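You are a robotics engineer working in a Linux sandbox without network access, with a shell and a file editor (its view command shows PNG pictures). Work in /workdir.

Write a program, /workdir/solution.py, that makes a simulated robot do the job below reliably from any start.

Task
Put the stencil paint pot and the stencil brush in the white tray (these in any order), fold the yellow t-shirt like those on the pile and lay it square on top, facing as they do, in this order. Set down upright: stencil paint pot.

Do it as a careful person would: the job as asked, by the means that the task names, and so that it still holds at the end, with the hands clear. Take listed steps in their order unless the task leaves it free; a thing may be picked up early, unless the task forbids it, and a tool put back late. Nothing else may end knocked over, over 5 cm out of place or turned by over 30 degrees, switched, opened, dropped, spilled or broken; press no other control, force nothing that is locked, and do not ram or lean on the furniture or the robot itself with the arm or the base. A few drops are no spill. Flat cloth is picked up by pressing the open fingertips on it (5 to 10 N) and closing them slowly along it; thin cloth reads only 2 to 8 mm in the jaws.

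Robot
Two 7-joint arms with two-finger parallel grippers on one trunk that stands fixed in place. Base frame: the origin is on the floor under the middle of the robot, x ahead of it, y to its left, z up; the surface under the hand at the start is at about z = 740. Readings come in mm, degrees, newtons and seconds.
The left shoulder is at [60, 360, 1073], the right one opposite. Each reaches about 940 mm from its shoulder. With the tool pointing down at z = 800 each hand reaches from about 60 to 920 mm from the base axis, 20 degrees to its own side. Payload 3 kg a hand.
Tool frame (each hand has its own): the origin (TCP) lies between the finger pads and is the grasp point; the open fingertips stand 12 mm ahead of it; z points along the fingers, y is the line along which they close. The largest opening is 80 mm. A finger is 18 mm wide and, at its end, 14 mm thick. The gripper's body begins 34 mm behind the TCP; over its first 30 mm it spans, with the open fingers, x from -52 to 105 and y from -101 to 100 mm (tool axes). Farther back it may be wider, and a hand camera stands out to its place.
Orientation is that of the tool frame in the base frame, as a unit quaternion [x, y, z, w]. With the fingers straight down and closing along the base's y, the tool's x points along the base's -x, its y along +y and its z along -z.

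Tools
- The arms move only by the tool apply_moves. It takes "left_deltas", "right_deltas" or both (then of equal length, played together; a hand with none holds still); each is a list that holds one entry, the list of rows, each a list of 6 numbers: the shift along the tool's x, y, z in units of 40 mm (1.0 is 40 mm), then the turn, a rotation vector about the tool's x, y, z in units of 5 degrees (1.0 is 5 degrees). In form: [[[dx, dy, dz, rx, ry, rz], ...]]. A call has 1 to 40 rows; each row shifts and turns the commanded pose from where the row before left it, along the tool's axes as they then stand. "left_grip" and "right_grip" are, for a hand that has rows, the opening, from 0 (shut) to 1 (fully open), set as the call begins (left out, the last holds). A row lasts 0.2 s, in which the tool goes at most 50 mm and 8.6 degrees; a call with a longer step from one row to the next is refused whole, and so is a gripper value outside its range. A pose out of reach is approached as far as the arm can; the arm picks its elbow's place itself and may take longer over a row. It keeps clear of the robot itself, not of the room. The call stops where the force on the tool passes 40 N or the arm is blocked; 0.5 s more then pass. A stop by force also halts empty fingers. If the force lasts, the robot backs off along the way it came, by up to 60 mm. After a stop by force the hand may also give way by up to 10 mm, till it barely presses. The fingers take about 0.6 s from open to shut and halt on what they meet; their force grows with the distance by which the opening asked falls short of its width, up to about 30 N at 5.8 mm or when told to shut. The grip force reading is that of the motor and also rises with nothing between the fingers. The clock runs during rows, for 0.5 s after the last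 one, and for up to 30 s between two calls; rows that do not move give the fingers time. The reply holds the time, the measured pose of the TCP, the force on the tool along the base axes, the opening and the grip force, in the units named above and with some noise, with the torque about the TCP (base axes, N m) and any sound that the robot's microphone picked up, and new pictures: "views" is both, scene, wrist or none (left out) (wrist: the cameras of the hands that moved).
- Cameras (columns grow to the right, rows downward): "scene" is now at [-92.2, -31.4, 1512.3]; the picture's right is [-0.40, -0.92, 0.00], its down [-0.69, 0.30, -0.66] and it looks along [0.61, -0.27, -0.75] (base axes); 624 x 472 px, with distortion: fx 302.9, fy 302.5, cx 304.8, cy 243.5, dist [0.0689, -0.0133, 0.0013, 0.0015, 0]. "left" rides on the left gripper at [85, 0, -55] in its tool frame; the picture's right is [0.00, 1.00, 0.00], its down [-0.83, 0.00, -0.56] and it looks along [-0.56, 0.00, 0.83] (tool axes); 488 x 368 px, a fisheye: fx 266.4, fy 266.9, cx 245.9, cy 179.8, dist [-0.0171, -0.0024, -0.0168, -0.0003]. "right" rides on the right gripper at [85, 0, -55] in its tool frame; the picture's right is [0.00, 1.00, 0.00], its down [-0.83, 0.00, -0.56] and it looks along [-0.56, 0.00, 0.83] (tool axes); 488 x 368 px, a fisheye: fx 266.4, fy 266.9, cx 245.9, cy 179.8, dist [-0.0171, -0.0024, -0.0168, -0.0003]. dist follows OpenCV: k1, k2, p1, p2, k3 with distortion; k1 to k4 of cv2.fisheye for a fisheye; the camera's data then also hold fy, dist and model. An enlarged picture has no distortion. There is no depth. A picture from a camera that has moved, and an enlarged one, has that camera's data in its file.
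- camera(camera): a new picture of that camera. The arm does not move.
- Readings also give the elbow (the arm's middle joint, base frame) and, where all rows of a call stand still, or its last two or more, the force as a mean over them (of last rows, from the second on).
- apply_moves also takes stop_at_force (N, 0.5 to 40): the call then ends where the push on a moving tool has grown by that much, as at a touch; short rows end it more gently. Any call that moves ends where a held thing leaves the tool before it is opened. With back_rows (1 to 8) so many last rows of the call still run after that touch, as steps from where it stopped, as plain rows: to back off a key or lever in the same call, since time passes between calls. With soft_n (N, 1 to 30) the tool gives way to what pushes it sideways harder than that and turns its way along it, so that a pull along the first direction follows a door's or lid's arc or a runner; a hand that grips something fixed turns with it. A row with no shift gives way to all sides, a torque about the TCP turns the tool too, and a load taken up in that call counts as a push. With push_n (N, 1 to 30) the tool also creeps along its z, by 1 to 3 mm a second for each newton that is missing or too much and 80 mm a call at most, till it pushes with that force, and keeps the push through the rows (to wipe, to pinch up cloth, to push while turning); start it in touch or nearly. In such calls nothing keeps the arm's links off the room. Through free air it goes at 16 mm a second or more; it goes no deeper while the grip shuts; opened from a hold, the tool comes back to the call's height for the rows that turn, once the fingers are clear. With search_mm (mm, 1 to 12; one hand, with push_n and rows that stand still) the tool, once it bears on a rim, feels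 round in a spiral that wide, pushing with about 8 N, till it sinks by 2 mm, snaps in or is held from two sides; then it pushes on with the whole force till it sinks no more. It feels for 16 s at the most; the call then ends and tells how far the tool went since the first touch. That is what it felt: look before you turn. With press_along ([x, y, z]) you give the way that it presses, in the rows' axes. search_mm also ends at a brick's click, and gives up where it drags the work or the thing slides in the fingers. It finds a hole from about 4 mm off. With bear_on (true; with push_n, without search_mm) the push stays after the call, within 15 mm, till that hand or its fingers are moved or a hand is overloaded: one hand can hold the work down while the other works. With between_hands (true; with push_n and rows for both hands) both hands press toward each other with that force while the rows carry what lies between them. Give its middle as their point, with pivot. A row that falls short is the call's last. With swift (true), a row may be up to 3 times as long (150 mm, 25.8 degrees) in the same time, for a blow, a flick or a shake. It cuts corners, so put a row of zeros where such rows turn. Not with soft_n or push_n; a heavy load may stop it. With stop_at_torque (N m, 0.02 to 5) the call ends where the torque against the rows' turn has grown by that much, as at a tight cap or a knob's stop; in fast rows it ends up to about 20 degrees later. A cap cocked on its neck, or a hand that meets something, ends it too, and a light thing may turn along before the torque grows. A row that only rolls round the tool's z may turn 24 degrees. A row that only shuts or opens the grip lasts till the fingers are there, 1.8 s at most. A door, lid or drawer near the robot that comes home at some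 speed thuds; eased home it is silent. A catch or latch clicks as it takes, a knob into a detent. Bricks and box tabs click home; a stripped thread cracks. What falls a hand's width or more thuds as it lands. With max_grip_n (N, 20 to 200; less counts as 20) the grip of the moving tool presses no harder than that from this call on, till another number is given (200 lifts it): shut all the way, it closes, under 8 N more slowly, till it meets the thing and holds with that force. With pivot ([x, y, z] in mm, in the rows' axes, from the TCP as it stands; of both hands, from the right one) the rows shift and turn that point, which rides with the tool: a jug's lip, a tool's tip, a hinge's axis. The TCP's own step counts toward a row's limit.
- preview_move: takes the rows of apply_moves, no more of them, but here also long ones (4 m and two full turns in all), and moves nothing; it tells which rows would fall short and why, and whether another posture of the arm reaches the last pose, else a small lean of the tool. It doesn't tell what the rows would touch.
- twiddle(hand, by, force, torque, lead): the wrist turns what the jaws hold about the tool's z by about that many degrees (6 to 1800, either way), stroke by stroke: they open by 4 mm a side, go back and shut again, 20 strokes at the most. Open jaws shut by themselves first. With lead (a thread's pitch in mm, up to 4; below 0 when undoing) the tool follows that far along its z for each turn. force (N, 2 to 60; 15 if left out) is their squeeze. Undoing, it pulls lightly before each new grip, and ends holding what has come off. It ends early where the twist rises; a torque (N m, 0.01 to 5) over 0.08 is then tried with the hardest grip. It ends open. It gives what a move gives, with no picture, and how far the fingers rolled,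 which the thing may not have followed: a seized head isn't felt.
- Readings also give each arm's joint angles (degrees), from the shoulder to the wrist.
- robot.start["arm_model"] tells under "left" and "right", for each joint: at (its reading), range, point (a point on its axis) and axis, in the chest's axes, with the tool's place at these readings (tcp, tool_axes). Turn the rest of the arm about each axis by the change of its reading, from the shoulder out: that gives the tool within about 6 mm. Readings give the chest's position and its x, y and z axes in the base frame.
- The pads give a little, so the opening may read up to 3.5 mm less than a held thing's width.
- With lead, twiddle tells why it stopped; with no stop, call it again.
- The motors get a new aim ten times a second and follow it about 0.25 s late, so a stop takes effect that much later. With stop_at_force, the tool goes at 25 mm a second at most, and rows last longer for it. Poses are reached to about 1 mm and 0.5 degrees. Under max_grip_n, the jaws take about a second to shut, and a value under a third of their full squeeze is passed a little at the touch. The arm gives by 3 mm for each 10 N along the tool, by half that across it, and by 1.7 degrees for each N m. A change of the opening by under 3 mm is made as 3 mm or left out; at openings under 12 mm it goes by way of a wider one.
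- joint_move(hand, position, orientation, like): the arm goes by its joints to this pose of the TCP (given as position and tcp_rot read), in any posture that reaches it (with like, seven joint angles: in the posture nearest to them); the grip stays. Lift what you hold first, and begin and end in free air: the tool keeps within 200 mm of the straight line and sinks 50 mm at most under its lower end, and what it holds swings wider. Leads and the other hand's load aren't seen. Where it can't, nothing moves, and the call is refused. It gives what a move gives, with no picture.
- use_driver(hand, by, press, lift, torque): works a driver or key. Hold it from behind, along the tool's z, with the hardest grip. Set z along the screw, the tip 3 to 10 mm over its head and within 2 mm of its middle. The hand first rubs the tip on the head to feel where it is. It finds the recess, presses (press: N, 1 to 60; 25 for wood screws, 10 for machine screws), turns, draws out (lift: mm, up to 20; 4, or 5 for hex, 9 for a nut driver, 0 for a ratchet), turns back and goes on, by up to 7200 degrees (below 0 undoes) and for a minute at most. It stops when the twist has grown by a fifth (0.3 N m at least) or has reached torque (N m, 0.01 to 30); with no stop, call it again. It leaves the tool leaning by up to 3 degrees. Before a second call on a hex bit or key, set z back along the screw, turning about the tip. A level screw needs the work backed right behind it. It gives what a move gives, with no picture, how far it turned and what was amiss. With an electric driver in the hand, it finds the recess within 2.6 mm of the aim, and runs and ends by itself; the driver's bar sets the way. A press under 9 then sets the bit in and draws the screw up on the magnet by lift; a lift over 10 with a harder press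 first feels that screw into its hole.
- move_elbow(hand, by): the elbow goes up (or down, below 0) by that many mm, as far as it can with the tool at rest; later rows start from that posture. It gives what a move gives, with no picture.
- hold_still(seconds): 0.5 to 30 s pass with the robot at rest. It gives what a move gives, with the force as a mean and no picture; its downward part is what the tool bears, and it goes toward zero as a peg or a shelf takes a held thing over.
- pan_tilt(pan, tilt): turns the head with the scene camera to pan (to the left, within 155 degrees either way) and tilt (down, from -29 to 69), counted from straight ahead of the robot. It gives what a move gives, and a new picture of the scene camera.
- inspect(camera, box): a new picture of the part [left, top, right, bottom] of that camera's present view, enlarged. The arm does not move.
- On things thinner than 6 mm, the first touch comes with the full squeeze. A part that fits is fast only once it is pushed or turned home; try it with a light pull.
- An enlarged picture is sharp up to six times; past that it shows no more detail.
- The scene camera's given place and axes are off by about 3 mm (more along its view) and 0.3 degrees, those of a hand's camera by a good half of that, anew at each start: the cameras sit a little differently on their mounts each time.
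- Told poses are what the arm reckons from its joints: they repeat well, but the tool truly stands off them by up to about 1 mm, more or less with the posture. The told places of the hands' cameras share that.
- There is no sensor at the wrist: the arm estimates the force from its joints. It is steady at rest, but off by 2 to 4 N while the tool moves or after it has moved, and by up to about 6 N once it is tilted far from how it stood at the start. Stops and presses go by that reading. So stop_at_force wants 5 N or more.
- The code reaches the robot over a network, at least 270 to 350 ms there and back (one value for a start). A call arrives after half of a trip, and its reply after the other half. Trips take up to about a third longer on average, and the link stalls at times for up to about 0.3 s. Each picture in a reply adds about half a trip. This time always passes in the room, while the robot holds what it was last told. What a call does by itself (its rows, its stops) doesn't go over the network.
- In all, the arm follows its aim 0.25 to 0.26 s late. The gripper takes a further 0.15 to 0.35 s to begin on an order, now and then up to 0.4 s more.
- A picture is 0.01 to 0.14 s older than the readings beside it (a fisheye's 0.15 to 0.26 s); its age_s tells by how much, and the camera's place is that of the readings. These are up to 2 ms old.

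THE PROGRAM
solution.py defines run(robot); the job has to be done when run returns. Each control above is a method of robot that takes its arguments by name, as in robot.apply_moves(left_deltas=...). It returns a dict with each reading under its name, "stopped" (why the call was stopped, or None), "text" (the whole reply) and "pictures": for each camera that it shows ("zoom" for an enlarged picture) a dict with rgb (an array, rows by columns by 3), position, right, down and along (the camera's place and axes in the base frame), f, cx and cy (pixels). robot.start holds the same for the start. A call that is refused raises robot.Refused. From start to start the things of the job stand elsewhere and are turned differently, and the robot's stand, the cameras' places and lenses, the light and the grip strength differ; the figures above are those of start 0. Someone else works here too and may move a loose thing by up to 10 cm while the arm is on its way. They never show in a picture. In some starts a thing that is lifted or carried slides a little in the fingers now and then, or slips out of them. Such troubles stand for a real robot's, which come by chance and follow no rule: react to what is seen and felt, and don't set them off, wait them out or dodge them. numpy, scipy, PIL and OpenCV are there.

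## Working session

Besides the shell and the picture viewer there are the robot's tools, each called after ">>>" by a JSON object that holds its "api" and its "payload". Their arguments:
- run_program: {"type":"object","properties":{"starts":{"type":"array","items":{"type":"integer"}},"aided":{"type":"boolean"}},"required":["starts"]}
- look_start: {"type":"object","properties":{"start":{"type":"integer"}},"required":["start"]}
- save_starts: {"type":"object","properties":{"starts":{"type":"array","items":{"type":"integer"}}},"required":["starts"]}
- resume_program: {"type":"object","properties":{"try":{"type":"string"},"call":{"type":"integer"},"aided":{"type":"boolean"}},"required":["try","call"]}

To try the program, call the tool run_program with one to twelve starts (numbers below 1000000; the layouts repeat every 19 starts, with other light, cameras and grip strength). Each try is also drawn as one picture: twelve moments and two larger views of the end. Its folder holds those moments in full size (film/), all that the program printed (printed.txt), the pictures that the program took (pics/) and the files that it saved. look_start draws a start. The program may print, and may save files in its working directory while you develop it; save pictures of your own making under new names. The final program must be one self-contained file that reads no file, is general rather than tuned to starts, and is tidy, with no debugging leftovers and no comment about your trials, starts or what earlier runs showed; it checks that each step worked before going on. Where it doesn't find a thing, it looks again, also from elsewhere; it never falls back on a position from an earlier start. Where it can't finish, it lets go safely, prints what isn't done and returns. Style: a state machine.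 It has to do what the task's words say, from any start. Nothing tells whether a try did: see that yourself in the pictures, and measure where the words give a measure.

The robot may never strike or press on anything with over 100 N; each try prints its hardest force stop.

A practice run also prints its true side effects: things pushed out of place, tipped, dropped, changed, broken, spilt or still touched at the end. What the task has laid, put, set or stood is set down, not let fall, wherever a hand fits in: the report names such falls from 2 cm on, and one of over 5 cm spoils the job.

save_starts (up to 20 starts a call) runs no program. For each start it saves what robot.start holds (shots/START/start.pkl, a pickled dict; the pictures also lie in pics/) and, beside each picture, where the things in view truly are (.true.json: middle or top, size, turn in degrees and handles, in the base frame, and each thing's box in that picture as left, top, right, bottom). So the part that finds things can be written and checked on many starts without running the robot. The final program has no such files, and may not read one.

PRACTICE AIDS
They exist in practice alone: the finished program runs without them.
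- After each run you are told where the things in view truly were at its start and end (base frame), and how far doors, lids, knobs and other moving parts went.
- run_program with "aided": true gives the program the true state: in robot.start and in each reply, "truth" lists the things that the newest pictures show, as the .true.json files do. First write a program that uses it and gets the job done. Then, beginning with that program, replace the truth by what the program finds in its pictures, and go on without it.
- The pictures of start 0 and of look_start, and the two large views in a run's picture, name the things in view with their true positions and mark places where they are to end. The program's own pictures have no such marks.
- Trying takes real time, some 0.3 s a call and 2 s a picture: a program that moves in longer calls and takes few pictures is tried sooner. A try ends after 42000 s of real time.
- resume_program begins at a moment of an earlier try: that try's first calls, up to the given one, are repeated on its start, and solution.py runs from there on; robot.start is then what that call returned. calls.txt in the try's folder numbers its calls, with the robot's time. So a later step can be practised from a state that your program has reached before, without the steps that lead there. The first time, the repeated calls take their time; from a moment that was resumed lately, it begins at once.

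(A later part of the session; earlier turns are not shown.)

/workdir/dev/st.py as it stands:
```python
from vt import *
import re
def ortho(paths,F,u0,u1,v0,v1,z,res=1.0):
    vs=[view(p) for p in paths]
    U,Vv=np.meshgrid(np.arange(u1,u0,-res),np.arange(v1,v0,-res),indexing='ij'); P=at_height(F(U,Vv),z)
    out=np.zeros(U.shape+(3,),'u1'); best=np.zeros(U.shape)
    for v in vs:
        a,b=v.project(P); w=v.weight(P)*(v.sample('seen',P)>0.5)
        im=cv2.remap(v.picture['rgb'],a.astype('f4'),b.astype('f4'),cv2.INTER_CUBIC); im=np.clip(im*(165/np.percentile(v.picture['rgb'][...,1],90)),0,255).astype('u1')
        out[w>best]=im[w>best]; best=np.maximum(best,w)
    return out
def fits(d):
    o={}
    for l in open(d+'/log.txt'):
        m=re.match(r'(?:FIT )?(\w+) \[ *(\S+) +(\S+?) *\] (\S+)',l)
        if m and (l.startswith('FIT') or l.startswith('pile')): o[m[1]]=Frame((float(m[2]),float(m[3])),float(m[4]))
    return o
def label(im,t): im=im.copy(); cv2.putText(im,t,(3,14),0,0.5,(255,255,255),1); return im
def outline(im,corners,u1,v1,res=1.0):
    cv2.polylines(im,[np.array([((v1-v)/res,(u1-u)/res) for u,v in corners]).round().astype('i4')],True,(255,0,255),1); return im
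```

```bash
cd /workdir; ls; ls dev runs | head -120; wc -l dev/*.py
```

```text
dev
pics
runs
shots
solution.py
start0
tab.py
dev:
e1.py
e2.py
e3.py
e4.py
e5.py
e6.py
kin.py
lay.py
lib0.py
lib1.py
mock.py
mont.py
oview.py
p0_head.py
p1_arms.py
p2_see.py
p4_fold.py
plan0.py
reach.py
st.py
t1.py
t2.py
t3.py
t4.py
t5.py
t6.py
t7.py
vis0.py
vt.py

runs:
002_start1
003_start18
004_start18
005_start18
005_start4
005_start5
006_start18
007_start19
007_start20
007_start21
007_start22
007_start23
007_start24
007_start25
007_start26
007_start27
007_start28
007_start29
007_start30
008_start0
008_start1
008_start2
008_start3
009_start0
009_start1
009_start2
010_start19
010_start20
010_start21
010_start22
010_start24
010_start25
010_start26
010_start27
010_start29
010_start30
010_start35
010_start37
011_start19
011_start20
011_start21
011_start22
011_start24
011_start25
011_start26
011_start27
011_start29
011_start30
011_start35
011_start37
   21 dev/e1.py
   37 dev/e2.py
   33 dev/e3.py
   38 dev/e4.py
   14 dev/e5.py
  121 dev/e6.py
   29 dev/kin.py
   16 dev/lay.py
   69 dev/lib0.py
  101 dev/lib1.py
   83 dev/mock.py
   11 dev/mont.py
   16 dev/oview.py
  105 dev/p0_head.py
  132 dev/p1_arms.py
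  134 dev/p2_see.py
   75 dev/p4_fold.py
   28 dev/plan0.py
   16 dev/reach.py
   20 dev/st.py
   18 dev/t1.py
   11 dev/t2.py
   17 dev/t3.py
   14 dev/t4.py
   11 dev/t5.py
    8 dev/t6.py
    9 dev/t7.py
   22 dev/vis0.py
   24 dev/vt.py
 1233 total
```

```bash
cd /workdir; cat dev/p0_head.py dev/p1_arms.py
```

```text
"""Put the paint pot and the brush in the tray, fold the t-shirt and lay it on the pile.

The shirt is lifted along one fold line and laid down on its face, which folds that side in.
The other side and then the hem are folded over it, and the right hand lays it on the pile.
Lengths are in mm, angles in degrees, forces in N; places are in the base frame.
"""
import cv2
import numpy as np
from scipy import ndimage, optimize
from scipy.spatial.transform import Rotation

TABLE = 740.0
OPEN = 80.0
HANDS = ('left', 'right')

# The flat shirt: u runs from the hem to the collar, v to the left. One half, from the hem round.
SHIRT_HALF = [(0, 166), (260, 167), (250, 205), (340, 259), (400, 160), (435, 72), (448, 54), (433, 0)]
SHIRT_LENGTH = 448.0
FOLDED = (229.0, 189.0)          # length and width of the shirts on the pile
PILE_TOP = TABLE + 42
TRAY = (150.0, 130.0)
TRAY_RIM = TABLE + 40
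TRAY_FLOOR = TABLE + 4


class Trouble(Exception):
    """The job cannot go on."""


# ---------------------------------------------------------------- geometry

def vec(*values):
    return np.array(values, float)


def heading(angle):
    return vec(np.cos(np.radians(angle)), np.sin(np.radians(angle)))


def bearing(v):
    return float(np.degrees(np.arctan2(v[1], v[0])))


def wrap(angle, period=360):
    return (angle + period / 2) % period - period / 2


def length(v):
    return np.linalg.norm(v, axis=-1)


def at_height(xy, z):
    xy = np.asarray(xy, float)
    return np.concatenate([xy, np.full(xy.shape[:-1] + (1,), z)], -1)


class Frame:
    """Axes on the table: u along the angle, v to the left of it."""

    def __init__(self, origin, angle):
        self.origin, self.angle = np.array(origin, float), float(angle)
        self.u, self.v = heading(angle), heading(angle + 90)

    def __call__(self, u, v):
        return self.origin + np.multiply.outer(u, self.u) + np.multiply.outer(v, self.v)

    def place(self, uv):
        return self(*np.moveaxis(np.asarray(uv, float), -1, 0))

    def local(self, xy):
        return (np.asarray(xy, float) - self.origin) @ np.array([self.u, self.v]).T

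    def moved(self, u, v, turn=0.0):
        return Frame(self(u, v), self.angle + turn)


def mirrored(half):
    return [(u, -v) for u, v in reversed(half)]


def rectangle(size):
    a, b = size[0] / 2, size[1] / 2
    return [(-a, b), (a, b), (a, -b), (-a, -b)]


def along_outline(corners, counts=None, spacing=10.0):
    """Points on a clockwise outline, their outward normals, and how many lie on each side."""
    starts = np.asarray(corners, float)
    sides = np.roll(starts, -1, 0) - starts
    if counts is None:
        counts = np.maximum(1, length(sides) // spacing).astype(int)
    side = np.repeat(np.arange(len(starts)), counts)
    share = np.concatenate([(np.arange(n) + 0.5) / n for n in counts])
    normals = sides[:, ::-1] * (-1, 1) / np.maximum(length(sides), 1e-6)[:, None]
    return starts[side] + share[:, None] * sides[side], normals[side], counts


def box_distance(frame, size, xy):
    """How far points lie outside a rectangle (below 0: inside it)."""
    beyond = np.abs(frame.local(xy)) - np.asarray(size) / 2
    return length(np.maximum(beyond, 0)) + np.minimum(beyond.max(-1), 0)


SHIRT = SHIRT_HALF + mirrored(SHIRT_HALF[:-1])


# ---------------------------------------------------------------- arms

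FINGERS_DOWN = np.diag([-1.0, 1.0, -1.0])
UPPER_ARM, FOREARM, HAND_LENGTH, WRIST_OFFSET = 326.6, 392.7, 207.0, 88.0
LONGEST_STRETCH, LEAST_WRIST_BEND = 704.0, 5.0


def pose(xy, z, yaw=0.0, lean=(0.0, 0.0)):
    """A hand's pose: the TCP, the yaw, and how far the fingers point away from straight down.

    The fingers close across the yaw's direction, and the hand's camera looks along it.
    """
    return vec(xy[0], xy[1], z, yaw, lean[0], lean[1])


def raised(p, dz):
    return p + vec(0, 0, dz, 0, 0, 0)


def lean_matrix(lean):
    return Rotation.from_rotvec(np.radians([lean[1], -lean[0], 0])).as_matrix()


def tool_axes(p):
    return lean_matrix(p[4:]) @ Rotation.from_euler('z', p[3], degrees=True).as_matrix() @ FINGERS_DOWN


def row_between(a, b):
    axes = tool_axes(a)
    turn = Rotation.from_matrix(axes.T @ tool_axes(b)).as_rotvec()
    return np.r_[axes.T @ (b[:3] - a[:3]) / 40, np.degrees(turn) / 5]


class Arms:
    """Moves the hands through poses and keeps the newest readings."""

    def __init__(self, robot):
        self.robot = robot
        self.state = dict(robot.start)
        chest = np.array(self.state['chest position'])
        self.shoulder = {h: chest + self.state['arm_model'][h]['point'][0] for h in HANDS}
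        self.pressed_in = {h: np.zeros(3) for h in HANDS}

    def call(self, name, **arguments):
        reply = getattr(self.robot, name)(**arguments)
        self.state.update(reply)
        return reply

    def gap(self, hand):
        return self.state[hand + '_finger_gap']

    def radius(self, hand, xy):
        return length(np.asarray(xy) - self.shoulder[hand][:2])

    def outward(self, hand, xy):
        return (xy - self.shoulder[hand][:2]) / self.radius(hand, xy)

    def pose(self, hand):
        position = np.array(self.state[hand + '_position'], float)
        axes = Rotation.from_quat(self.state[hand + '_tcp_rot']).as_matrix()
        fingers = axes[:, 2]
        sideways = max(length(fingers[:2]), 1e-9)
        lean = fingers[:2] / sideways * np.degrees(np.arctan2(sideways, -fingers[2]))
        yaw = bearing((lean_matrix(lean).T @ axes @ FINGERS_DOWN)[:, 0])
        middle = self.easiest_yaw(hand, position[:2])
        return np.r_[position, middle + wrap(yaw - middle), lean]

    def easiest_yaw(self, hand, xy):
        """The yaw in the middle of the last joint's range."""
        return bearing(self.outward(hand, xy)) + (45 if hand == 'right' else -45)

    def within_reach(self, hand, p):
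        """The pose, leant just enough that the arm is not stretched nor its wrist straight."""
        outward = self.outward(hand, p[:2])
        extra = np.arange(-40, 60, 0.25)
        lean = np.radians(p[4:] @ outward + extra)
        r = self.radius(hand, p[:2]) - HAND_LENGTH * np.sin(lean) - WRIST_OFFSET * np.cos(lean)
        z = p[2] - self.shoulder[hand][2] + HAND_LENGTH * np.cos(lean) - WRIST_OFFSET * np.sin(lean)
        stretch = np.hypot(r, z)
        cosine = (FOREARM ** 2 + stretch ** 2 - UPPER_ARM ** 2) / (2 * FOREARM * stretch)
        bend = np.degrees(np.arctan2(z, r) - np.arccos(np.clip(cosine, -1, 1)) - lean) + 78
        fault = np.maximum(stretch - LONGEST_STRETCH, 0) + np.maximum(LEAST_WRIST_BEND - bend, 0)
        return p + np.r_[0, 0, 0, 0, outward * extra[np.argmin(10 * fault + np.abs(extra))]]

    def rows(self, starts, ends, step):
        """Rows of equal number that take each hand straight from its start to its end."""
        count = max(1, *(int(np.ceil(length(ends[h][:3] - starts[h][:3]) / step)) for h in ends))
        while True:
            rows = {}
            for h in ends:
                between = [self.within_reach(h, p) for p in np.linspace(starts[h], ends[h], count + 1)[1:]]
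                rows[h] = np.array([row_between(a, b) for a, b in zip([starts[h]] + between, between)])
            turn = max(5 * length(r[:, 3:]).max() for r in rows.values())
            if turn <= 8.0 or count > 200:
                return rows
            count = max(count + 1, int(count * min(turn / 8.0, 1.5)))

    def move(self, *waypoints, step=45.0, grip=None, views='none', **options):
        """Go through waypoints, each a dict of poses by hand. The grip is the opening in mm."""
        hands = list(waypoints[0])
        starts = {h: self.pose(h) + np.r_[self.pressed_in[h], 0, 0, 0] for h in hands}
        rows = {h: [] for h in hands}
        for waypoint in waypoints:
            ends = {h: self.within_reach(h, waypoint[h]) for h in hands}
            for h, part in self.rows(starts, ends, step).items():
                rows[h] += part.tolist()
            starts = ends
        total = len(rows[hands[0]])
        for first in range(0, total, 40):
            reply = self.play({h: rows[h][first:first + 40] for h in hands}, grip,
                              views=views if first + 40 >= total else 'none', **options)
            if reply['stopped']:
                break
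        return reply

    def stay(self, hands, rows=1, grip=None, **options):
        return self.play({h: [[0.0] * 6] * rows for h in hands}, grip, **options)

    def play(self, rows, grip, **options):
        for h in rows:
            options[h + '_deltas'] = [rows[h]]
            if grip is not None:
                options[h + '_grip'] = grip / OPEN
        reply = self.call('apply_moves', **options)
        for h in rows:      # the arm gives 0.3 mm for each newton that it pushes with
            self.pressed_in[h] = tool_axes(self.pose(h))[:, 2] * 0.3 * options.get('push_n', 0)
        return reply

    def arrived(self, waypoint, within=6.0):
        return all(length(self.pose(h)[:3] - p[:3]) < within for h, p in waypoint.items())
```

```bash
cd /workdir; cat dev/p2_see.py dev/p4_fold.py
```

```text
# ---------------------------------------------------------------- pictures

class View:
    """A picture sorted by colour. Colours count relative to the table's, which takes out the light."""

    def __init__(self, picture, on_hand=False):
        self.picture = picture
        self.position = np.array(picture['position'], float)
        rgb = np.log(cv2.GaussianBlur(picture['rgb'].astype('f4'), (0, 0), 0.7) + 4)
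        tone = np.dstack([rgb[..., 0] - rgb[..., 1], rgb[..., 2] - rgb[..., 1], rgb[..., 1]])
        rows, columns = np.indices(tone.shape[:2])
        self.clear = np.ones(tone.shape[:2], bool)
        if on_hand:         # leave out the dark corners and the fingers
            self.clear = (np.hypot(columns - picture['cx'], rows - picture['cy']) < 0.97 * picture['f']) \
                & (rows < picture['cy'] + 0.22 * picture['f'])
        teal = self.clear & (tone[..., 0] < -0.17) & (tone[..., 1] > -0.3)
        reference = np.median(tone[teal], 0) if teal.sum() > 300 else vec(-0.3, -0.1, np.median(rgb[..., 1]))
        red, blue, light = np.moveaxis(tone - reference, -1, 0)
        masks = dict(
            table=(red < 0.24) & (blue > -0.3) & (red - blue < 0.5) & (red < 0.14 - blue),
            yellow=(blue < -0.27) & (red > 0.2) & (red < 0.85),
            red=red >= 0.85,
            wood=(red > 0.3) & (red < 0.85) & (blue < -0.15) & (red > -1.1 * blue),
            white=(red > 0.2) & (red < 0.55) & (np.abs(blue) < 0.16) & (light > 0.1))
        masks['cloth'] = masks['yellow'] | masks['red']
        masks['thing'] = ~masks['table']
        masks['seen'] = self.clear
        self.masks = {name: (mask & self.clear).astype('f4') for name, mask in masks.items()}

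    def project(self, points):
        """The column and row at which points show; far outside the picture where they don't."""
        p = self.picture
        x, y, z = ((points - self.position) @ np.asarray(p[axis]) for axis in ('right', 'down', 'along'))
        k = p.get('dist', np.zeros(5))
        if p.get('model') == 'fisheye':
            r = np.hypot(x, y) + 1e-9
            t = np.arctan2(r, z)
            scale = t * np.polyval([k[3], k[2], k[1], k[0], 1], t * t) / r
            a, b, ahead = x * scale, y * scale, t < 1.2
        else:
            x, y = x / np.maximum(z, 1), y / np.maximum(z, 1)
            r2 = x * x + y * y
            scale = np.polyval([k[4], k[1], k[0], 1], r2)
            a = x * scale + 2 * k[2] * x * y + k[3] * (r2 + 2 * x * x)
            b = y * scale + 2 * k[3] * x * y + k[2] * (r2 + 2 * y * y)
            ahead = (z > 1) & (r2 < 2.5)
        return (np.where(ahead, p['cx'] + p['f'] * a, -999), np.where(ahead, p['cy'] + p.get('fy', p['f']) * b, -999))

    def sample(self, name, points):
        """How much of a colour shows at each point, from 0 to 1."""
        column, row = self.project(points)
        return ndimage.map_coordinates(self.masks[name], [row, column], order=1)

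    def weight(self, points):
        """Near and steep views measure best."""
        d = self.position - points
        return d[..., 2] / length(d) * 400 / np.maximum(length(d), 300)


class Map:
    """What some views show of a level plane, as a grid over a frame's axes."""

    def __init__(self, views, frame, u_range, v_range, z, cell=4.0):
        self.frame, self.cell = frame, cell
        self.u, self.v = np.meshgrid(np.arange(*u_range, cell), np.arange(*v_range, cell), indexing='ij')
        self.xy = frame(self.u, self.v)
        self.views, self.points = views, at_height(self.xy, z)

    def __getitem__(self, name):
        """How much of a colour shows in each cell; the better views count more."""
        weights = [view.weight(self.points) ** 3 for view in self.views]
        total = sum(w * view.sample('seen', self.points) for w, view in zip(weights, self.views))
        return sum(w * view.sample(name, self.points) for w, view in zip(weights, self.views)) / (total + 1e-9)

    def best_place(self, gain, outline, angles, margin=0):
        """The frame in which an outline covers the most gain, and its mean gain there.

        With a margin, gain in a band that wide round the outline counts against it.
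        """
        half = int(length(np.asarray(outline, float)).max() / self.cell) + margin + 2
        padded = cv2.copyMakeBorder(gain.astype('f4'), *[half] * 4, cv2.BORDER_CONSTANT, value=0)
        best = (-np.inf, None)
        for angle in angles:
            corners = Frame((0, 0), angle - self.frame.angle).place(outline)[:, ::-1] / self.cell + half
            inside = cv2.fillPoly(np.zeros((2 * half + 1,) * 2, 'f4'), [corners.round().astype('i4')], 1)
            band = cv2.dilate(inside, np.ones((2 * margin + 1,) * 2)) - inside
            score = cv2.matchTemplate(padded, inside - band, cv2.TM_CCORR) / inside.sum()
            where = np.unravel_index(score.argmax(), score.shape)
            if score[where] > best[0]:
                best = (score[where], Frame(self.xy[where], angle))
        return best[1], best[0]


def edge_offsets(view, colour, points, normals, z, reach):
    """How far along each normal a colour gives way to the table, and where that was seen."""
    steps = np.arange(-reach - 8, reach + 8.5)
    line = at_height(points[:, None] + steps[:, None] * normals[:, None], z)
    inner = ndimage.uniform_filter1d(view.sample(colour, line), 7, axis=1)[:, 4:-12]
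    outer = ndimage.uniform_filter1d(view.sample('table', line), 7, axis=1)[:, 12:-4]
    score = inner + outer - 0.1 * np.abs(steps[8:-8]) / reach
    best = score.argmax(1)
    return steps[8:-8][best], (np.minimum(inner, outer)[np.arange(len(best)), best] > 0.55)


class Fit:
    """An outline laid onto the edges that the views show.

    shape(*sizes) gives its corners; the frame and the sizes are adjusted. `agreement` is the share
    of the outline that has an edge within 8 mm, and `beyond` how far the colour sticks out of it.
    """

    def __init__(self, views, colour, z, frame, shape, sizes=(), reaches=(45, 25, 12, 12)):
        x = guess = np.r_[frame.origin, frame.angle, sizes]
        counts = along_outline(shape(*sizes))[2]

        def outline(x):
            return along_outline(Frame(x[:2], x[2]).place(shape(*x[3:])), counts)[:2]

        for reach in reaches:
            points, normals = outline(x)
            found = [edge_offsets(view, colour, points, normals, z, reach) for view in views]
            offsets = np.array([offset for offset, _ in found])
            weights = np.array([seen * view.weight(at_height(points, z)) for view, (_, seen) in zip(views, found)])

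            def misfit(y):
                shift = ((outline(y)[0] - points) * normals).sum(1)
                return np.r_[((shift - offsets) * weights).ravel(), 0.05 * (y - guess)]

            x = optimize.least_squares(misfit, x, loss='cauchy', f_scale=reach / 4, max_nfev=20).x
        self.frame, self.sizes = Frame(x[:2], x[2]), x[3:]
        self.corners = shape(*self.sizes)
        self.agreement = ((weights > 0) & (np.abs(offsets) < 8)).any(0).mean()


# ---------------------------------------------------------------- planning the folds

CLOTH_Z = TABLE + 16             # TCP height with the fingertips just over flat cloth
LIFT_LINE = 95.0                 # the first fold runs this far from the shirt's middle line
HEM_HOLD, SHOULDER_HOLD = 18.0, 403.0
LAID_LINE = -62.0                # where the hands end, across the shirt, when it lies on its face
SIDE_HOLDS = {'left': (16.0, 156.0), 'right': (325.0, 236.0)}
HEM_SPREAD = 66.0                # the hands hold the hem this far to each side
HEM_DRAG = 110.0                 # lifting the hem draws the shirt this far toward the hands
NEAREST, FARTHEST = 410.0, 782.0  # from its shoulder, a hand with the fingers straight down


def one_side_folded(at_hem, at_shoulder):
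    """Outline of the shirt on its face, with the side at -v folded in."""
    return SHIRT_HALF + [(448, -54), (435, -72), (428, -at_shoulder), (0, -at_hem)]


def both_sides_folded(at_hem, at_shoulder, collar):
    top = [(u, v + collar) for u, v in SHIRT_HALF[-3:] + mirrored(SHIRT_HALF[-3:-1])]
    return [(0, at_hem / 2), (428, at_shoulder / 2)] + top + [(428, -at_shoulder / 2), (0, -at_hem / 2)]


def folded(along, across):
    """Outline of a folded shirt about its middle, with the collar at +u."""
    a, b = along / 2, across / 2
    return [(-a, b), (a - 20, b), (a, 54), (a - 12, 0), (a, -54), (a - 20, -b), (-a, -b)]


def reach_margin(arms, hand, xy):
    r = arms.radius(hand, xy)
    return np.minimum(r - NEAREST, FARTHEST - r)


def plan_slide(arms, shirt, pile, tray):
    """Where to press on the shirt and how far to draw it, so that both hands reach their holds."""
    edge = along_outline(shirt.place(SHIRT), spacing=20)[0]
    holds = {'left': shirt(HEM_HOLD, LIFT_LINE), 'right': shirt(SHOULDER_HOLD, LIFT_LINE)}
    if min(reach_margin(arms, h, holds[h]) for h in HANDS) > -5:
        return None
    plans = []
    for slant in range(-20, 31, 5):
        way = -heading(shirt.angle - slant)
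        press = shirt(25, 215 * np.tan(np.radians(slant)))      # in line with the shirt's middle
        for distance in range(20, 300, 10):
            swept = edge + np.linspace(20, distance, 8)[:, None, None] * way
            room = min(box_distance(pile, FOLDED, swept).min(), box_distance(tray, TRAY, swept).min())
            reach = min(reach_margin(arms, h, holds[h] + distance * way) for h in HANDS)
            merit = 2 * min(reach, 10) + min(room, 25) - 0.1 * distance - 0.2 * abs(slant)
            plans.append((merit, press, distance * way))
    return max(plans, key=lambda plan: plan[0])[1:]


def plan_lay(arms, pile, tray, tall_things, table_edge):
    """The frame to lay the shirt in, from which every later hold is in reach and clear."""
    holds = [('left', HEM_HOLD, LAID_LINE), ('right', SHOULDER_HOLD, LAID_LINE),
             ('left', *SIDE_HOLDS['left']), ('right', *SIDE_HOLDS['right']), ('right', 325, -30),
             ('left', 10, HEM_SPREAD), ('right', 10, -HEM_SPREAD), ('right', 225 - HEM_DRAG, 0),
             ('left', 410 - HEM_DRAG, HEM_SPREAD), ('right', 410 - HEM_DRAG, -HEM_SPREAD)]
    cloth = along_outline(one_side_folded(95, 95), spacing=30)[0]
    palms = {'left': vec(-26, 0), 'right': vec(26, 0)}
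    origins = np.stack(np.meshgrid(np.arange(250, 620, 10), np.arange(-250, 320, 10)), -1).reshape(-1, 2)
    plans = []
    for angle in range(-90, -25, 5):
        axes = Frame((0, 0), angle)
        edge = origins[:, None] + axes.place(cloth)
        margins = [reach_margin(arms, h, origins + axes(u, v)) for h, u, v in holds]
        margins += [box_distance(pile, FOLDED, edge).min(1) - 30, box_distance(tray, TRAY, edge).min(1) - 25,
                    edge[..., 0].min(1) - table_edge - 20]
        margins += [box_distance(axes.moved(*(palms[h] + SIDE_HOLDS[h])), (160, 204), xy - origins) - radius - 8
                    for h in HANDS for xy, radius in tall_things]
        merit = np.minimum(np.min(margins, 0), 20) - 0.1 * abs(angle + 55)
        plans.append((merit.max(), Frame(origins[merit.argmax()], angle)))
    return max(plans, key=lambda plan: plan[0])[1]
```

```bash
cd /workdir; cat dev/e6.py
```

```text
import os, json, time
T0 = time.time()
LOG = open('log.txt', 'w')
def log(*a):
    print(*[np.round(x, 1) if isinstance(x, (np.ndarray, float)) else x for x in a], file=LOG, flush=True)
class Job:
    def __init__(s, robot):
        s.a = Arms(robot); s.T = {}; s.note('start')
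        s.k = int(os.getcwd().split('start')[-1])
    def note(s, tag):
        st = s.a.state
        for t in st.get('truth', []):
            s.T[t['name'] + (str(int(t['centre'][2] > 760)) if 'folded' in t['name'] else '')] = t
        log(tag, 't', st['t'], 'wall %.0f' % (time.time()-T0), st.get('stopped'), *[f"| {h[0]} {s.a.pose(h).round()} F{st[h+'_contact_force'][2]} gap {st[h+'_finger_gap']} q56 {st[h+'_joint angles'][4:6]}" for h in HANDS])
        for l in st['text'].split('\n'):
            if any(w in l for w in ('reach', 'short', 'sound', 'heard', 'slip', 'left the')): log('   NOTE', l)
        for t in st.pop('truth', []):
            if t['name'] == 'yellow t-shirt': log('      shirt', {k: v for k, v in t.items() if k not in ('name', 'corners', 'box')})
    def views(s, rep, names=('left', 'right')):
        return [View(p, n != 'scene') for n, p in rep['pictures'].items() if n in names]
    def show(s, tag, f): log('FIT', tag, f.frame.origin, f.frame.angle, f.sizes, 'agree %.2f' % f.agreement)
    def survey(s):
        a = s.a
        rep = a.move(dict(left=pose((540, 210), 1100), right=pose((570, -480), 1100)), views='both', grip=45); s.note('survey')
        vs = s.views(rep, ('scene', 'left', 'right')); sc = s.views(rep, ('scene',))
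        m = Map(sc, Frame((0, 0), 0), (200, 1150), (-1050, 500), TABLE+2, cell=6)
        F, g = m.best_place(m['cloth']-m['table'], SHIRT, range(-60, 60, 6))
        f = Fit(vs, 'cloth', TABLE+2, F, lambda: SHIRT); s.show('shirt', f); s.shirt = f.frame
    def pinch(s, hands, push=7):
        s.a.stay(hands, 3, push_n=push); s.note('pressed')
        s.a.stay(hands, 4, grip=0, push_n=push); s.note('pinched')
    def run(s):
        a = s.a; k = s.k
        a.call('pan_tilt', pan=-12, tilt=48); s.note('pan'); s.survey()
        t = s.T['white tray']; tray = Frame(t['centre'][:2], t['yaw'])
        t = s.T['folded yellow t-shirt1']; pile = Frame(t['centre'][:2], t['yaw']+90)
        ax = tray.u if tray.u @ heading(70) > 0 else -tray.u; c = tray.origin
        tall = []
        for n, z, spot, r in (('stencil brush', 808, c+38*ax, 14), ('stencil paint pot', 782, c-34*ax, 21)):
            yaw = wrap(bearing(ax), 180) if r > 20 else 0
            for attempt in range(3):
                p = vec(*s.T[n]['centre'][:2]); a.move(dict(left=pose(p, 900, yaw)), grip=70, views='wrist'); s.note('above')
                p = vec(*s.T[n]['centre'][:2]); a.move(dict(left=pose(p, 900, yaw)), dict(left=pose(p, z, yaw)))
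                a.stay(['left'], grip=0)
                rep = a.move(*[dict(left=q) for q in (pose(p, z+95, yaw), pose(spot, z+95, yaw), pose(spot, z+5, yaw))]); ok = not rep['stopped'] and a.gap('left') > 10
                a.stay(['left'], grip=55); a.move(dict(left=pose(a.pose('left'), 930, yaw)), views='both'); s.note('put')
                if ok: break
            tall.append((spot, r))
        plan = plan_slide(a, s.shirt, pile, tray); log('slide', plan)
        if plan:
            p, d = plan; q = pose(p, CLOTH_Z, s.shirt.angle)
            a.move(dict(right=raised(q, 100), left=pose((540, 210), 1000)), dict(right=q, left=pose((540, 210), 1000)), grip=60)
            a.stay(['right'], 3, push_n=6)
            q = a.pose('right'); a.move(dict(right=q+np.r_[d, -1.8, 0, 0, 0]), step=20, push_n=6); s.note('slid')
            a.move(dict(right=raised(a.pose('right'), 60)))
            s.survey()
        F = s.shirt; G = plan_lay(a, pile, tray, tall, 255); log('lay', G.origin, G.angle)
        D = SHOULDER_HOLD-HEM_HOLD
        def both(E, z, lean=0): return dict(left=pose(E(-D/2, 0), z, E.angle, lean*E.v), right=pose(E(D/2, 0), z, E.angle+180, lean*E.v))
        H = F.moved(HEM_HOLD+D/2, LIFT_LINE); E = G.moved(HEM_HOLD+D/2, LAID_LINE)
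        a.move(both(H, 860), grip=45, views='wrist'); a.move(both(H, CLOTH_Z)); s.note('down')
        s.pinch(HANDS)
        H1 = H.moved(0, -60, -8); E1 = E.moved(0, 325)
        mid = [both(Frame(H1.origin+t*(E1.origin-H1.origin), H1.angle-10+t*(E1.angle-H1.angle+10)), 1135) for t in np.linspace(0, 1, 4)]
        a.move(both(H, 770), both(H1, 900), *mid, step=32, views='scene'); s.note('hanging')
        a.move(*[both(E.moved(0, v), z, l) for v, z, l in ((320, 1085, 0), (230, 1000, 0), (140, 905, 0), (50, 810, 4), (0, 765, 12))], step=25); s.note('laid')
        a.stay(HANDS, grip=25)
        def over(G, z=1020): return dict(left=pose(G(50, 50), z, G.angle), right=pose(G(390, 50), z, G.angle+180))
        rep = a.move(both(E.moved(0, -15), 800, 12), both(E, 880), over(G), views='both'); s.note('A done')
        f = Fit(s.views(rep), 'cloth', TABLE+4, G, one_side_folded, (90, 90)); s.show('A', f); G = f.frame
        # side B
        opening = (45, 35)[k % 2]; c = (30, 45, 60)[k % 3] - (45-opening); log('variant B', opening, c)
        line = dict(left=189-f.sizes[0], right=189-f.sizes[1]); yaw = dict(left=G.angle, right=G.angle+180)
        holds = dict(left=(16, 166-opening/2+12), right=(325, 250-opening/2+8))
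        travel = {h: 2*(holds[h][1]-np.clip(line[h], 85, 105))-c for h in HANDS}; log('travel', travel)
        def side(t, dz=0, dv=0):
            w = {}
            for h, top in (('left', 10), ('right', 16)):
                u, v = holds[h]; r = travel[h]/2
                w[h] = pose(G(u, v-r+r*np.cos(np.radians(t))+dv), CLOTH_Z+0.85*r*np.sin(np.radians(t))+top*min(1, t/90)+dz, yaw[h], 12*G.v*max(0, t/90-1))
            return w
        a.move(side(0, 70), side(0), grip=opening); s.pinch(HANDS)
        a.move(*[side(t) for t in (20, 45, 70, 95)], step=28, views='both'); s.note('B mid')
        a.move(*[side(t) for t in (120, 145, 165, 180)], step=28, views='wrist'); s.note('B over')
        a.stay(HANDS, grip=25)
        rep = a.move(side(180, 35, -15), side(180, 120, -15), over(G.moved(0, -45)), views='both'); s.note('B done')
        f = Fit(s.views(rep), 'cloth', TABLE+7, G.moved(0, 95-f.sizes.mean()), both_sides_folded, (189, 189, 0)); s.show('B', f); G = f.frame
        # hem
        strip = f.sizes
        def two(G, u, z, w=HEM_SPREAD, lean=0): return dict(left=pose(G(u, w), z, G.angle-90, -lean*G.u), right=pose(G(u, -w), z, G.angle+90, -lean*G.u))
        a.move(dict(left=pose(G(0, 110), 900, G.angle-90), right=pose(G(200, -80), 900, G.angle+90)), two(G, 10, 840, 75), two(G, 10, CLOTH_Z+5), grip=45); s.note('hem down')
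        s.pinch(HANDS)
        rep = a.move(two(G, 10, 775), two(G, 10, CLOTH_Z+205), two(G, 60, CLOTH_Z+200), two(G, 120, CLOTH_Z+175), step=28, views='both'); s.note('hem up')
        f = Fit(s.views(rep), 'cloth', TABLE+7, G.moved(-HEM_DRAG, 0), lambda: [(280, strip[1]/2)]+both_sides_folded(*strip)[1:-1]+[(280, -strip[1]/2)], reaches=(70, 35, 15, 12)); s.show('neck', f)
        log('drag', G.local(f.frame.origin), f.frame.angle-G.angle); G = f.frame
        end = (395, 410)[(k//2) % 2]; log('variant hem', end)
        a.move(two(G, end-95, CLOTH_Z+140), two(G, end-35, CLOTH_Z+80, lean=5), two(G, end, CLOTH_Z+24, lean=10), step=28, views='both'); s.note('hem over')
        a.stay(HANDS, grip=25)
        K = G.moved(448-229/2, 0)
        a.move(two(G, end+15, CLOTH_Z+60, lean=10), two(G, end+15, 880, 75), dict(left=pose((480, 120), 1000, -90), right=pose(K(30, -40), 950, G.angle+90)))
        rep = a.move(dict(left=pose((480, 330), 1050, -45), right=pose(K(0, -50), 1010, G.angle+90)), views='both'); s.note('hem done')
        f = Fit(s.views(rep, ('right',)), 'cloth', TABLE+14, K, folded, FOLDED); s.show('package', f); K = f.frame; L = f.sizes[0]
        # carry
        inset, opening = ((8, 50), (26, 45), (14, 64))[(k//3) % 3]; log('variant carry', inset, opening)
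        y0 = K.angle+90
        def one(K, u, z, yaw, lean=0): return dict(right=pose(K(u, 0), z, yaw, lean*K.u))
        a.move(one(K, -L/2+inset, 850, y0), one(K, -L/2+inset, CLOTH_Z+14, y0), grip=opening); s.pinch(['right'])
        a.move(one(K, -L/2+inset, 785, y0), one(K, -L/2+50, 880, y0), one(K, 0, 980, y0), one(K, 10, 1050, y0), step=28, views='both'); s.note('lifted')
        Q = pile; y1 = Q.angle-90
        a.move(one(Q, 105, 1040, y1), step=35, views='both'); s.note('over pile')
        a.move(*[one(Q, u, PILE_TOP+12+h, y1, l) for u, h, l in ((105, 205, 10), (50, 172, 15), (-5, 118, 15))], step=22, views='both'); s.note('half laid')
        a.move(*[one(Q, u, PILE_TOP+12+h, y1, l) for u, h, l in ((-55, 60, 15), (-92, 14, 15))], step=22, views='both'); s.note('laid')
        a.stay(['right'], grip=40)
        a.move(one(Q, -105, PILE_TOP+60, y1, 10), one(Q, -80, 950, y1))
        rep = a.move(dict(right=pose(Q(-60, 0), 1060, Q.angle)), views='both', grip=80); s.note('done')
        f = Fit(s.views(rep, ('right',)), 'cloth', PILE_TOP+5, Q, folded, FOLDED); s.show('top', f); log('pile', Q.origin, Q.angle)
        rep = a.move(dict(right=pose(Q(-200, 150), 950, Q.angle-35)), views='wrist')
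def run(robot):
    import traceback
    try: Job(robot).run()
    except Exception as e: log(traceback.format_exc()); print('ERROR', repr(e)[:100])
```

```bash
cd /workdir; cat dev/t6.py dev/t7.py dev/vt.py dev/lay.py; python3 dev/lay.py | head -30; python3 dev/t7.py 011 30 21 27
```

```text
from st import *
rows=[]
for s in sys.argv[2:]:
    d=f'/workdir/runs/{sys.argv[1]}_start{s}'; f=fits(d); R=sorted(glob.glob(d+'/pics/*_right.png')); two=lambda p:[p,p.replace('right','left')]
    a=ortho(two(R[-13]),f['A'],-20,480,-120,270,744,1.6); b=ortho(two(R[-10]),f['B'],-20,480,-120,120,747,1.6)
    c=ortho([R[-7]],f['package'],-156,156,-130,130,754,1.0); e=outline(ortho([R[-2]],f['pile'],-156,156,-140,140,795,1.0),rectangle(FOLDED),156,140)
    h=min(x.shape[0] for x in (a,b,c,e)); rows.append(label(np.hstack([x[:h] for x in (a,b,c,e)]),s))
sheet(rows,2,w=rows[0].shape[1])
from st import *
ims=[]
for s in sys.argv[2:]:
    d=f'/workdir/runs/{sys.argv[1]}_start{s}'; S=sorted(glob.glob(d+'/pics/*_scene.png')); R=sorted(glob.glob(d+'/pics/*_right.png'))
    for k in (-5,-4,-3):
        v=view(S[k]); r=load(R[k-1]); tcp=np.array(r['position'])+np.array(r['along'])*93+np.array(r['down'])*40
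        a,b=v.project(tcp-(0,0,100 if k<-3 else 50)); a,b=int(a),int(b); ims.append(label(cv2.resize(v.picture['rgb'][max(0,b-60):b+60,max(0,a-60):a+60],(300,300),interpolation=cv2.INTER_CUBIC),s))
    for k in (-6,-4,-3): ims.append(cv2.resize(load(R[k])['rgb'][:,60:428],(300,300)))
sheet(ims,6,w=300)
import json,glob,sys,time
from PIL import Image
src=''.join(open(f'/workdir/dev/{n}.py').read() for n in ('p0_head','p1_arms','p2_see'))
exec(src)
def load(path):
    d=json.load(open(path.replace('.png','.json'))); d['rgb']=np.array(Image.open(path).convert('RGB')); return d
def view(path): return View(load(path), on_hand=('left.png' in path or 'right.png' in path))
def labels(v):
    o=np.zeros(v.clear.shape+(3,),'u1')
    for n,c in (('seen',(90,90,90)),('table',(0,110,110)),('yellow',(255,220,0)),('wood',(170,90,30)),('red',(255,0,0)),('white',(255,255,255))): o[v.masks[n]>0]=c
    return o
def draw(v,pts,z,im=None,c=(255,0,255)):
    im=v.picture['rgb'].copy() if im is None else im
    a,b=v.project(at_height(pts,z) if np.shape(pts)[-1]==2 else pts)
    for x,y in zip(a.ravel(),b.ravel()): cv2.circle(im,(int(round(x)),int(round(y))),1,c,-1)
    return im
def sheet(ims,cols,out='/tmp/m.png',w=488):
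    ims=[cv2.resize(i,(w,int(i.shape[0]*w/i.shape[1])),interpolation=cv2.INTER_AREA if i.shape[1]>w else cv2.INTER_CUBIC) for i in ims]; h=max(i.shape[0] for i in ims)
    W=np.zeros((h*((len(ims)+cols-1)//cols),w*cols,3),'u1')
    for k,i in enumerate(ims): W[(k//cols)*h:(k//cols)*h+i.shape[0],(k%cols)*w:(k%cols+1)*w]=i
    Image.fromarray(W).save(out)
def tframe(t):
    c = np.array(t['own_corners'])[:, :2]; h = (c[0]+c[1])/2
    return Frame(h, bearing(np.array(t['neck'][:2])-h))
import json,glob,numpy as np
L={}
for s in range(19):
    T={}
    fs=glob.glob(f'/workdir/shots/{s}/pics/*.true.json')
    for f in fs:
        for t in json.load(open(f))['things']:
            k=t['name']+(str(int(t['centre'][2]>760)) if 'folded' in t['name'] else ''); T[k]=t
    for f in glob.glob(f'/workdir/runs/007_start{s+19}/truth_pile.json'):
        for k,t in json.load(open(f)).items(): T.setdefault(k,t)
    L[s]=T
if __name__=='__main__':
  for s,T in L.items():
    g=lambda k:(T[k]['centre'][:2],T[k].get('yaw')) if k in T else None
    sh=T.get('yellow t-shirt'); c=np.array(sh['own_corners'])[:,:2]; h=(c[0]+c[1])/2; d=np.array(sh['neck'][:2])-h
    print(s,'tray',g('white tray'),'pile',g('folded yellow t-shirt1'),'hem',h,round(np.degrees(np.arctan2(d[1],d[0]))),'pot',g('stencil paint pot') and g('stencil paint pot')[0],'brush',g('stencil brush') and g('stencil brush')[0])
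0 tray ([755.0, 33.0], -117.0) pile ([572.0, -803.0], -112.0) hem [ 427.5 -402.5] 2 pot [577.0, 27.0] brush [429.0, -153.0]
1 tray ([764.0, 139.0], -107.0) pile ([541.0, -590.0], -115.0) hem [ 446. -293.] 13 pot [467.0, 76.0] brush [599.0, 117.0]
2 tray ([802.0, 236.0], -57.0) pile ([610.0, -667.0], -104.0) hem [ 507.5 -257. ] 15 pot [426.0, 58.0] brush [573.0, 248.0]
3 tray ([819.0, 114.0], -71.0) pile ([781.0, -737.0], -92.0) hem [ 448.  -341.5] 6 pot [471.0, 50.0] brush [609.0, 90.0]
4 tray ([805.0, 196.0], -98.0) pile ([690.0, -726.0], -63.0) hem [ 425.5 -246.5] 0 pot [642.0, 60.0] brush [578.0, 274.0]
5 tray ([725.0, 159.0], -73.0) pile ([624.0, -537.0], -100.0) hem [ 559.5 -252.5] 9 pot [559.0, 22.0] brush [583.0, 368.0]
6 tray ([731.0, 85.0], -172.0) pile ([729.0, -769.0], -103.0) hem [ 456.5 -327. ] 4 pot [473.0, 173.0] brush [592.0, 1.0]
7 tray ([799.0, 147.0], 121.0) pile ([524.0, -647.0], -83.0) hem [ 396. -268.] 6 pot [657.0, 348.0] brush [608.0, 134.0]
8 tray ([739.0, 60.0], -83.0) pile ([616.0, -688.0], -95.0) hem [ 512.  -334.5] 3 pot [432.0, -70.0] brush [530.0, 245.0]
9 tray ([711.0, 219.0], -81.0) pile ([693.0, -669.0], -56.0) hem [ 417.5 -185. ] 1 pot [481.0, 235.0] brush [418.0, 282.0]
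10 tray ([725.0, 143.0], -78.0) pile ([554.0, -647.0], -58.0) hem [ 439.5 -313. ] 12 pot [502.0, 141.0] brush [563.0, 131.0]
11 tray ([767.0, 199.0], -112.0) pile ([625.0, -636.0], -76.0) hem [ 468. -261.] 10 pot [639.0, 10.0] brush [508.0, 240.0]
12 tray ([719.0, 193.0], -69.0) pile None hem [ 517. -308.] 5 pot [455.0, 145.0] brush [702.0, 20.0]
13 tray ([683.0, 113.0], -79.0) pile None hem [ 449.5 -299.5] 2 pot [520.0, 81.0] brush [620.0, 295.0]
14 tray ([681.0, 295.0], -145.0) pile None hem [ 443.5 -312. ] 9 pot [637.0, -23.0] brush [486.0, -1.0]
15 tray ([826.0, 153.0], -79.0) pile None hem [ 499.5 -237. ] -7 pot [534.0, 64.0] brush [494.0, 182.0]
16 tray ([646.0, 127.0], -155.0) pile None hem [ 522.5 -403. ] 5 pot [534.0, -41.0] brush [706.0, -57.0]
17 tray ([744.0, 296.0], 160.0) pile None hem [ 451.  -285.5] 6 pot [592.0, 118.0] brush [514.0, 212.0]
18 tray ([774.0, 205.0], -103.0) pile ([583.0, -522.0], -91.0) hem [ 458.  -227.5] -1 pot [571.0, 301.0] brush [494.0, 78.0]
```

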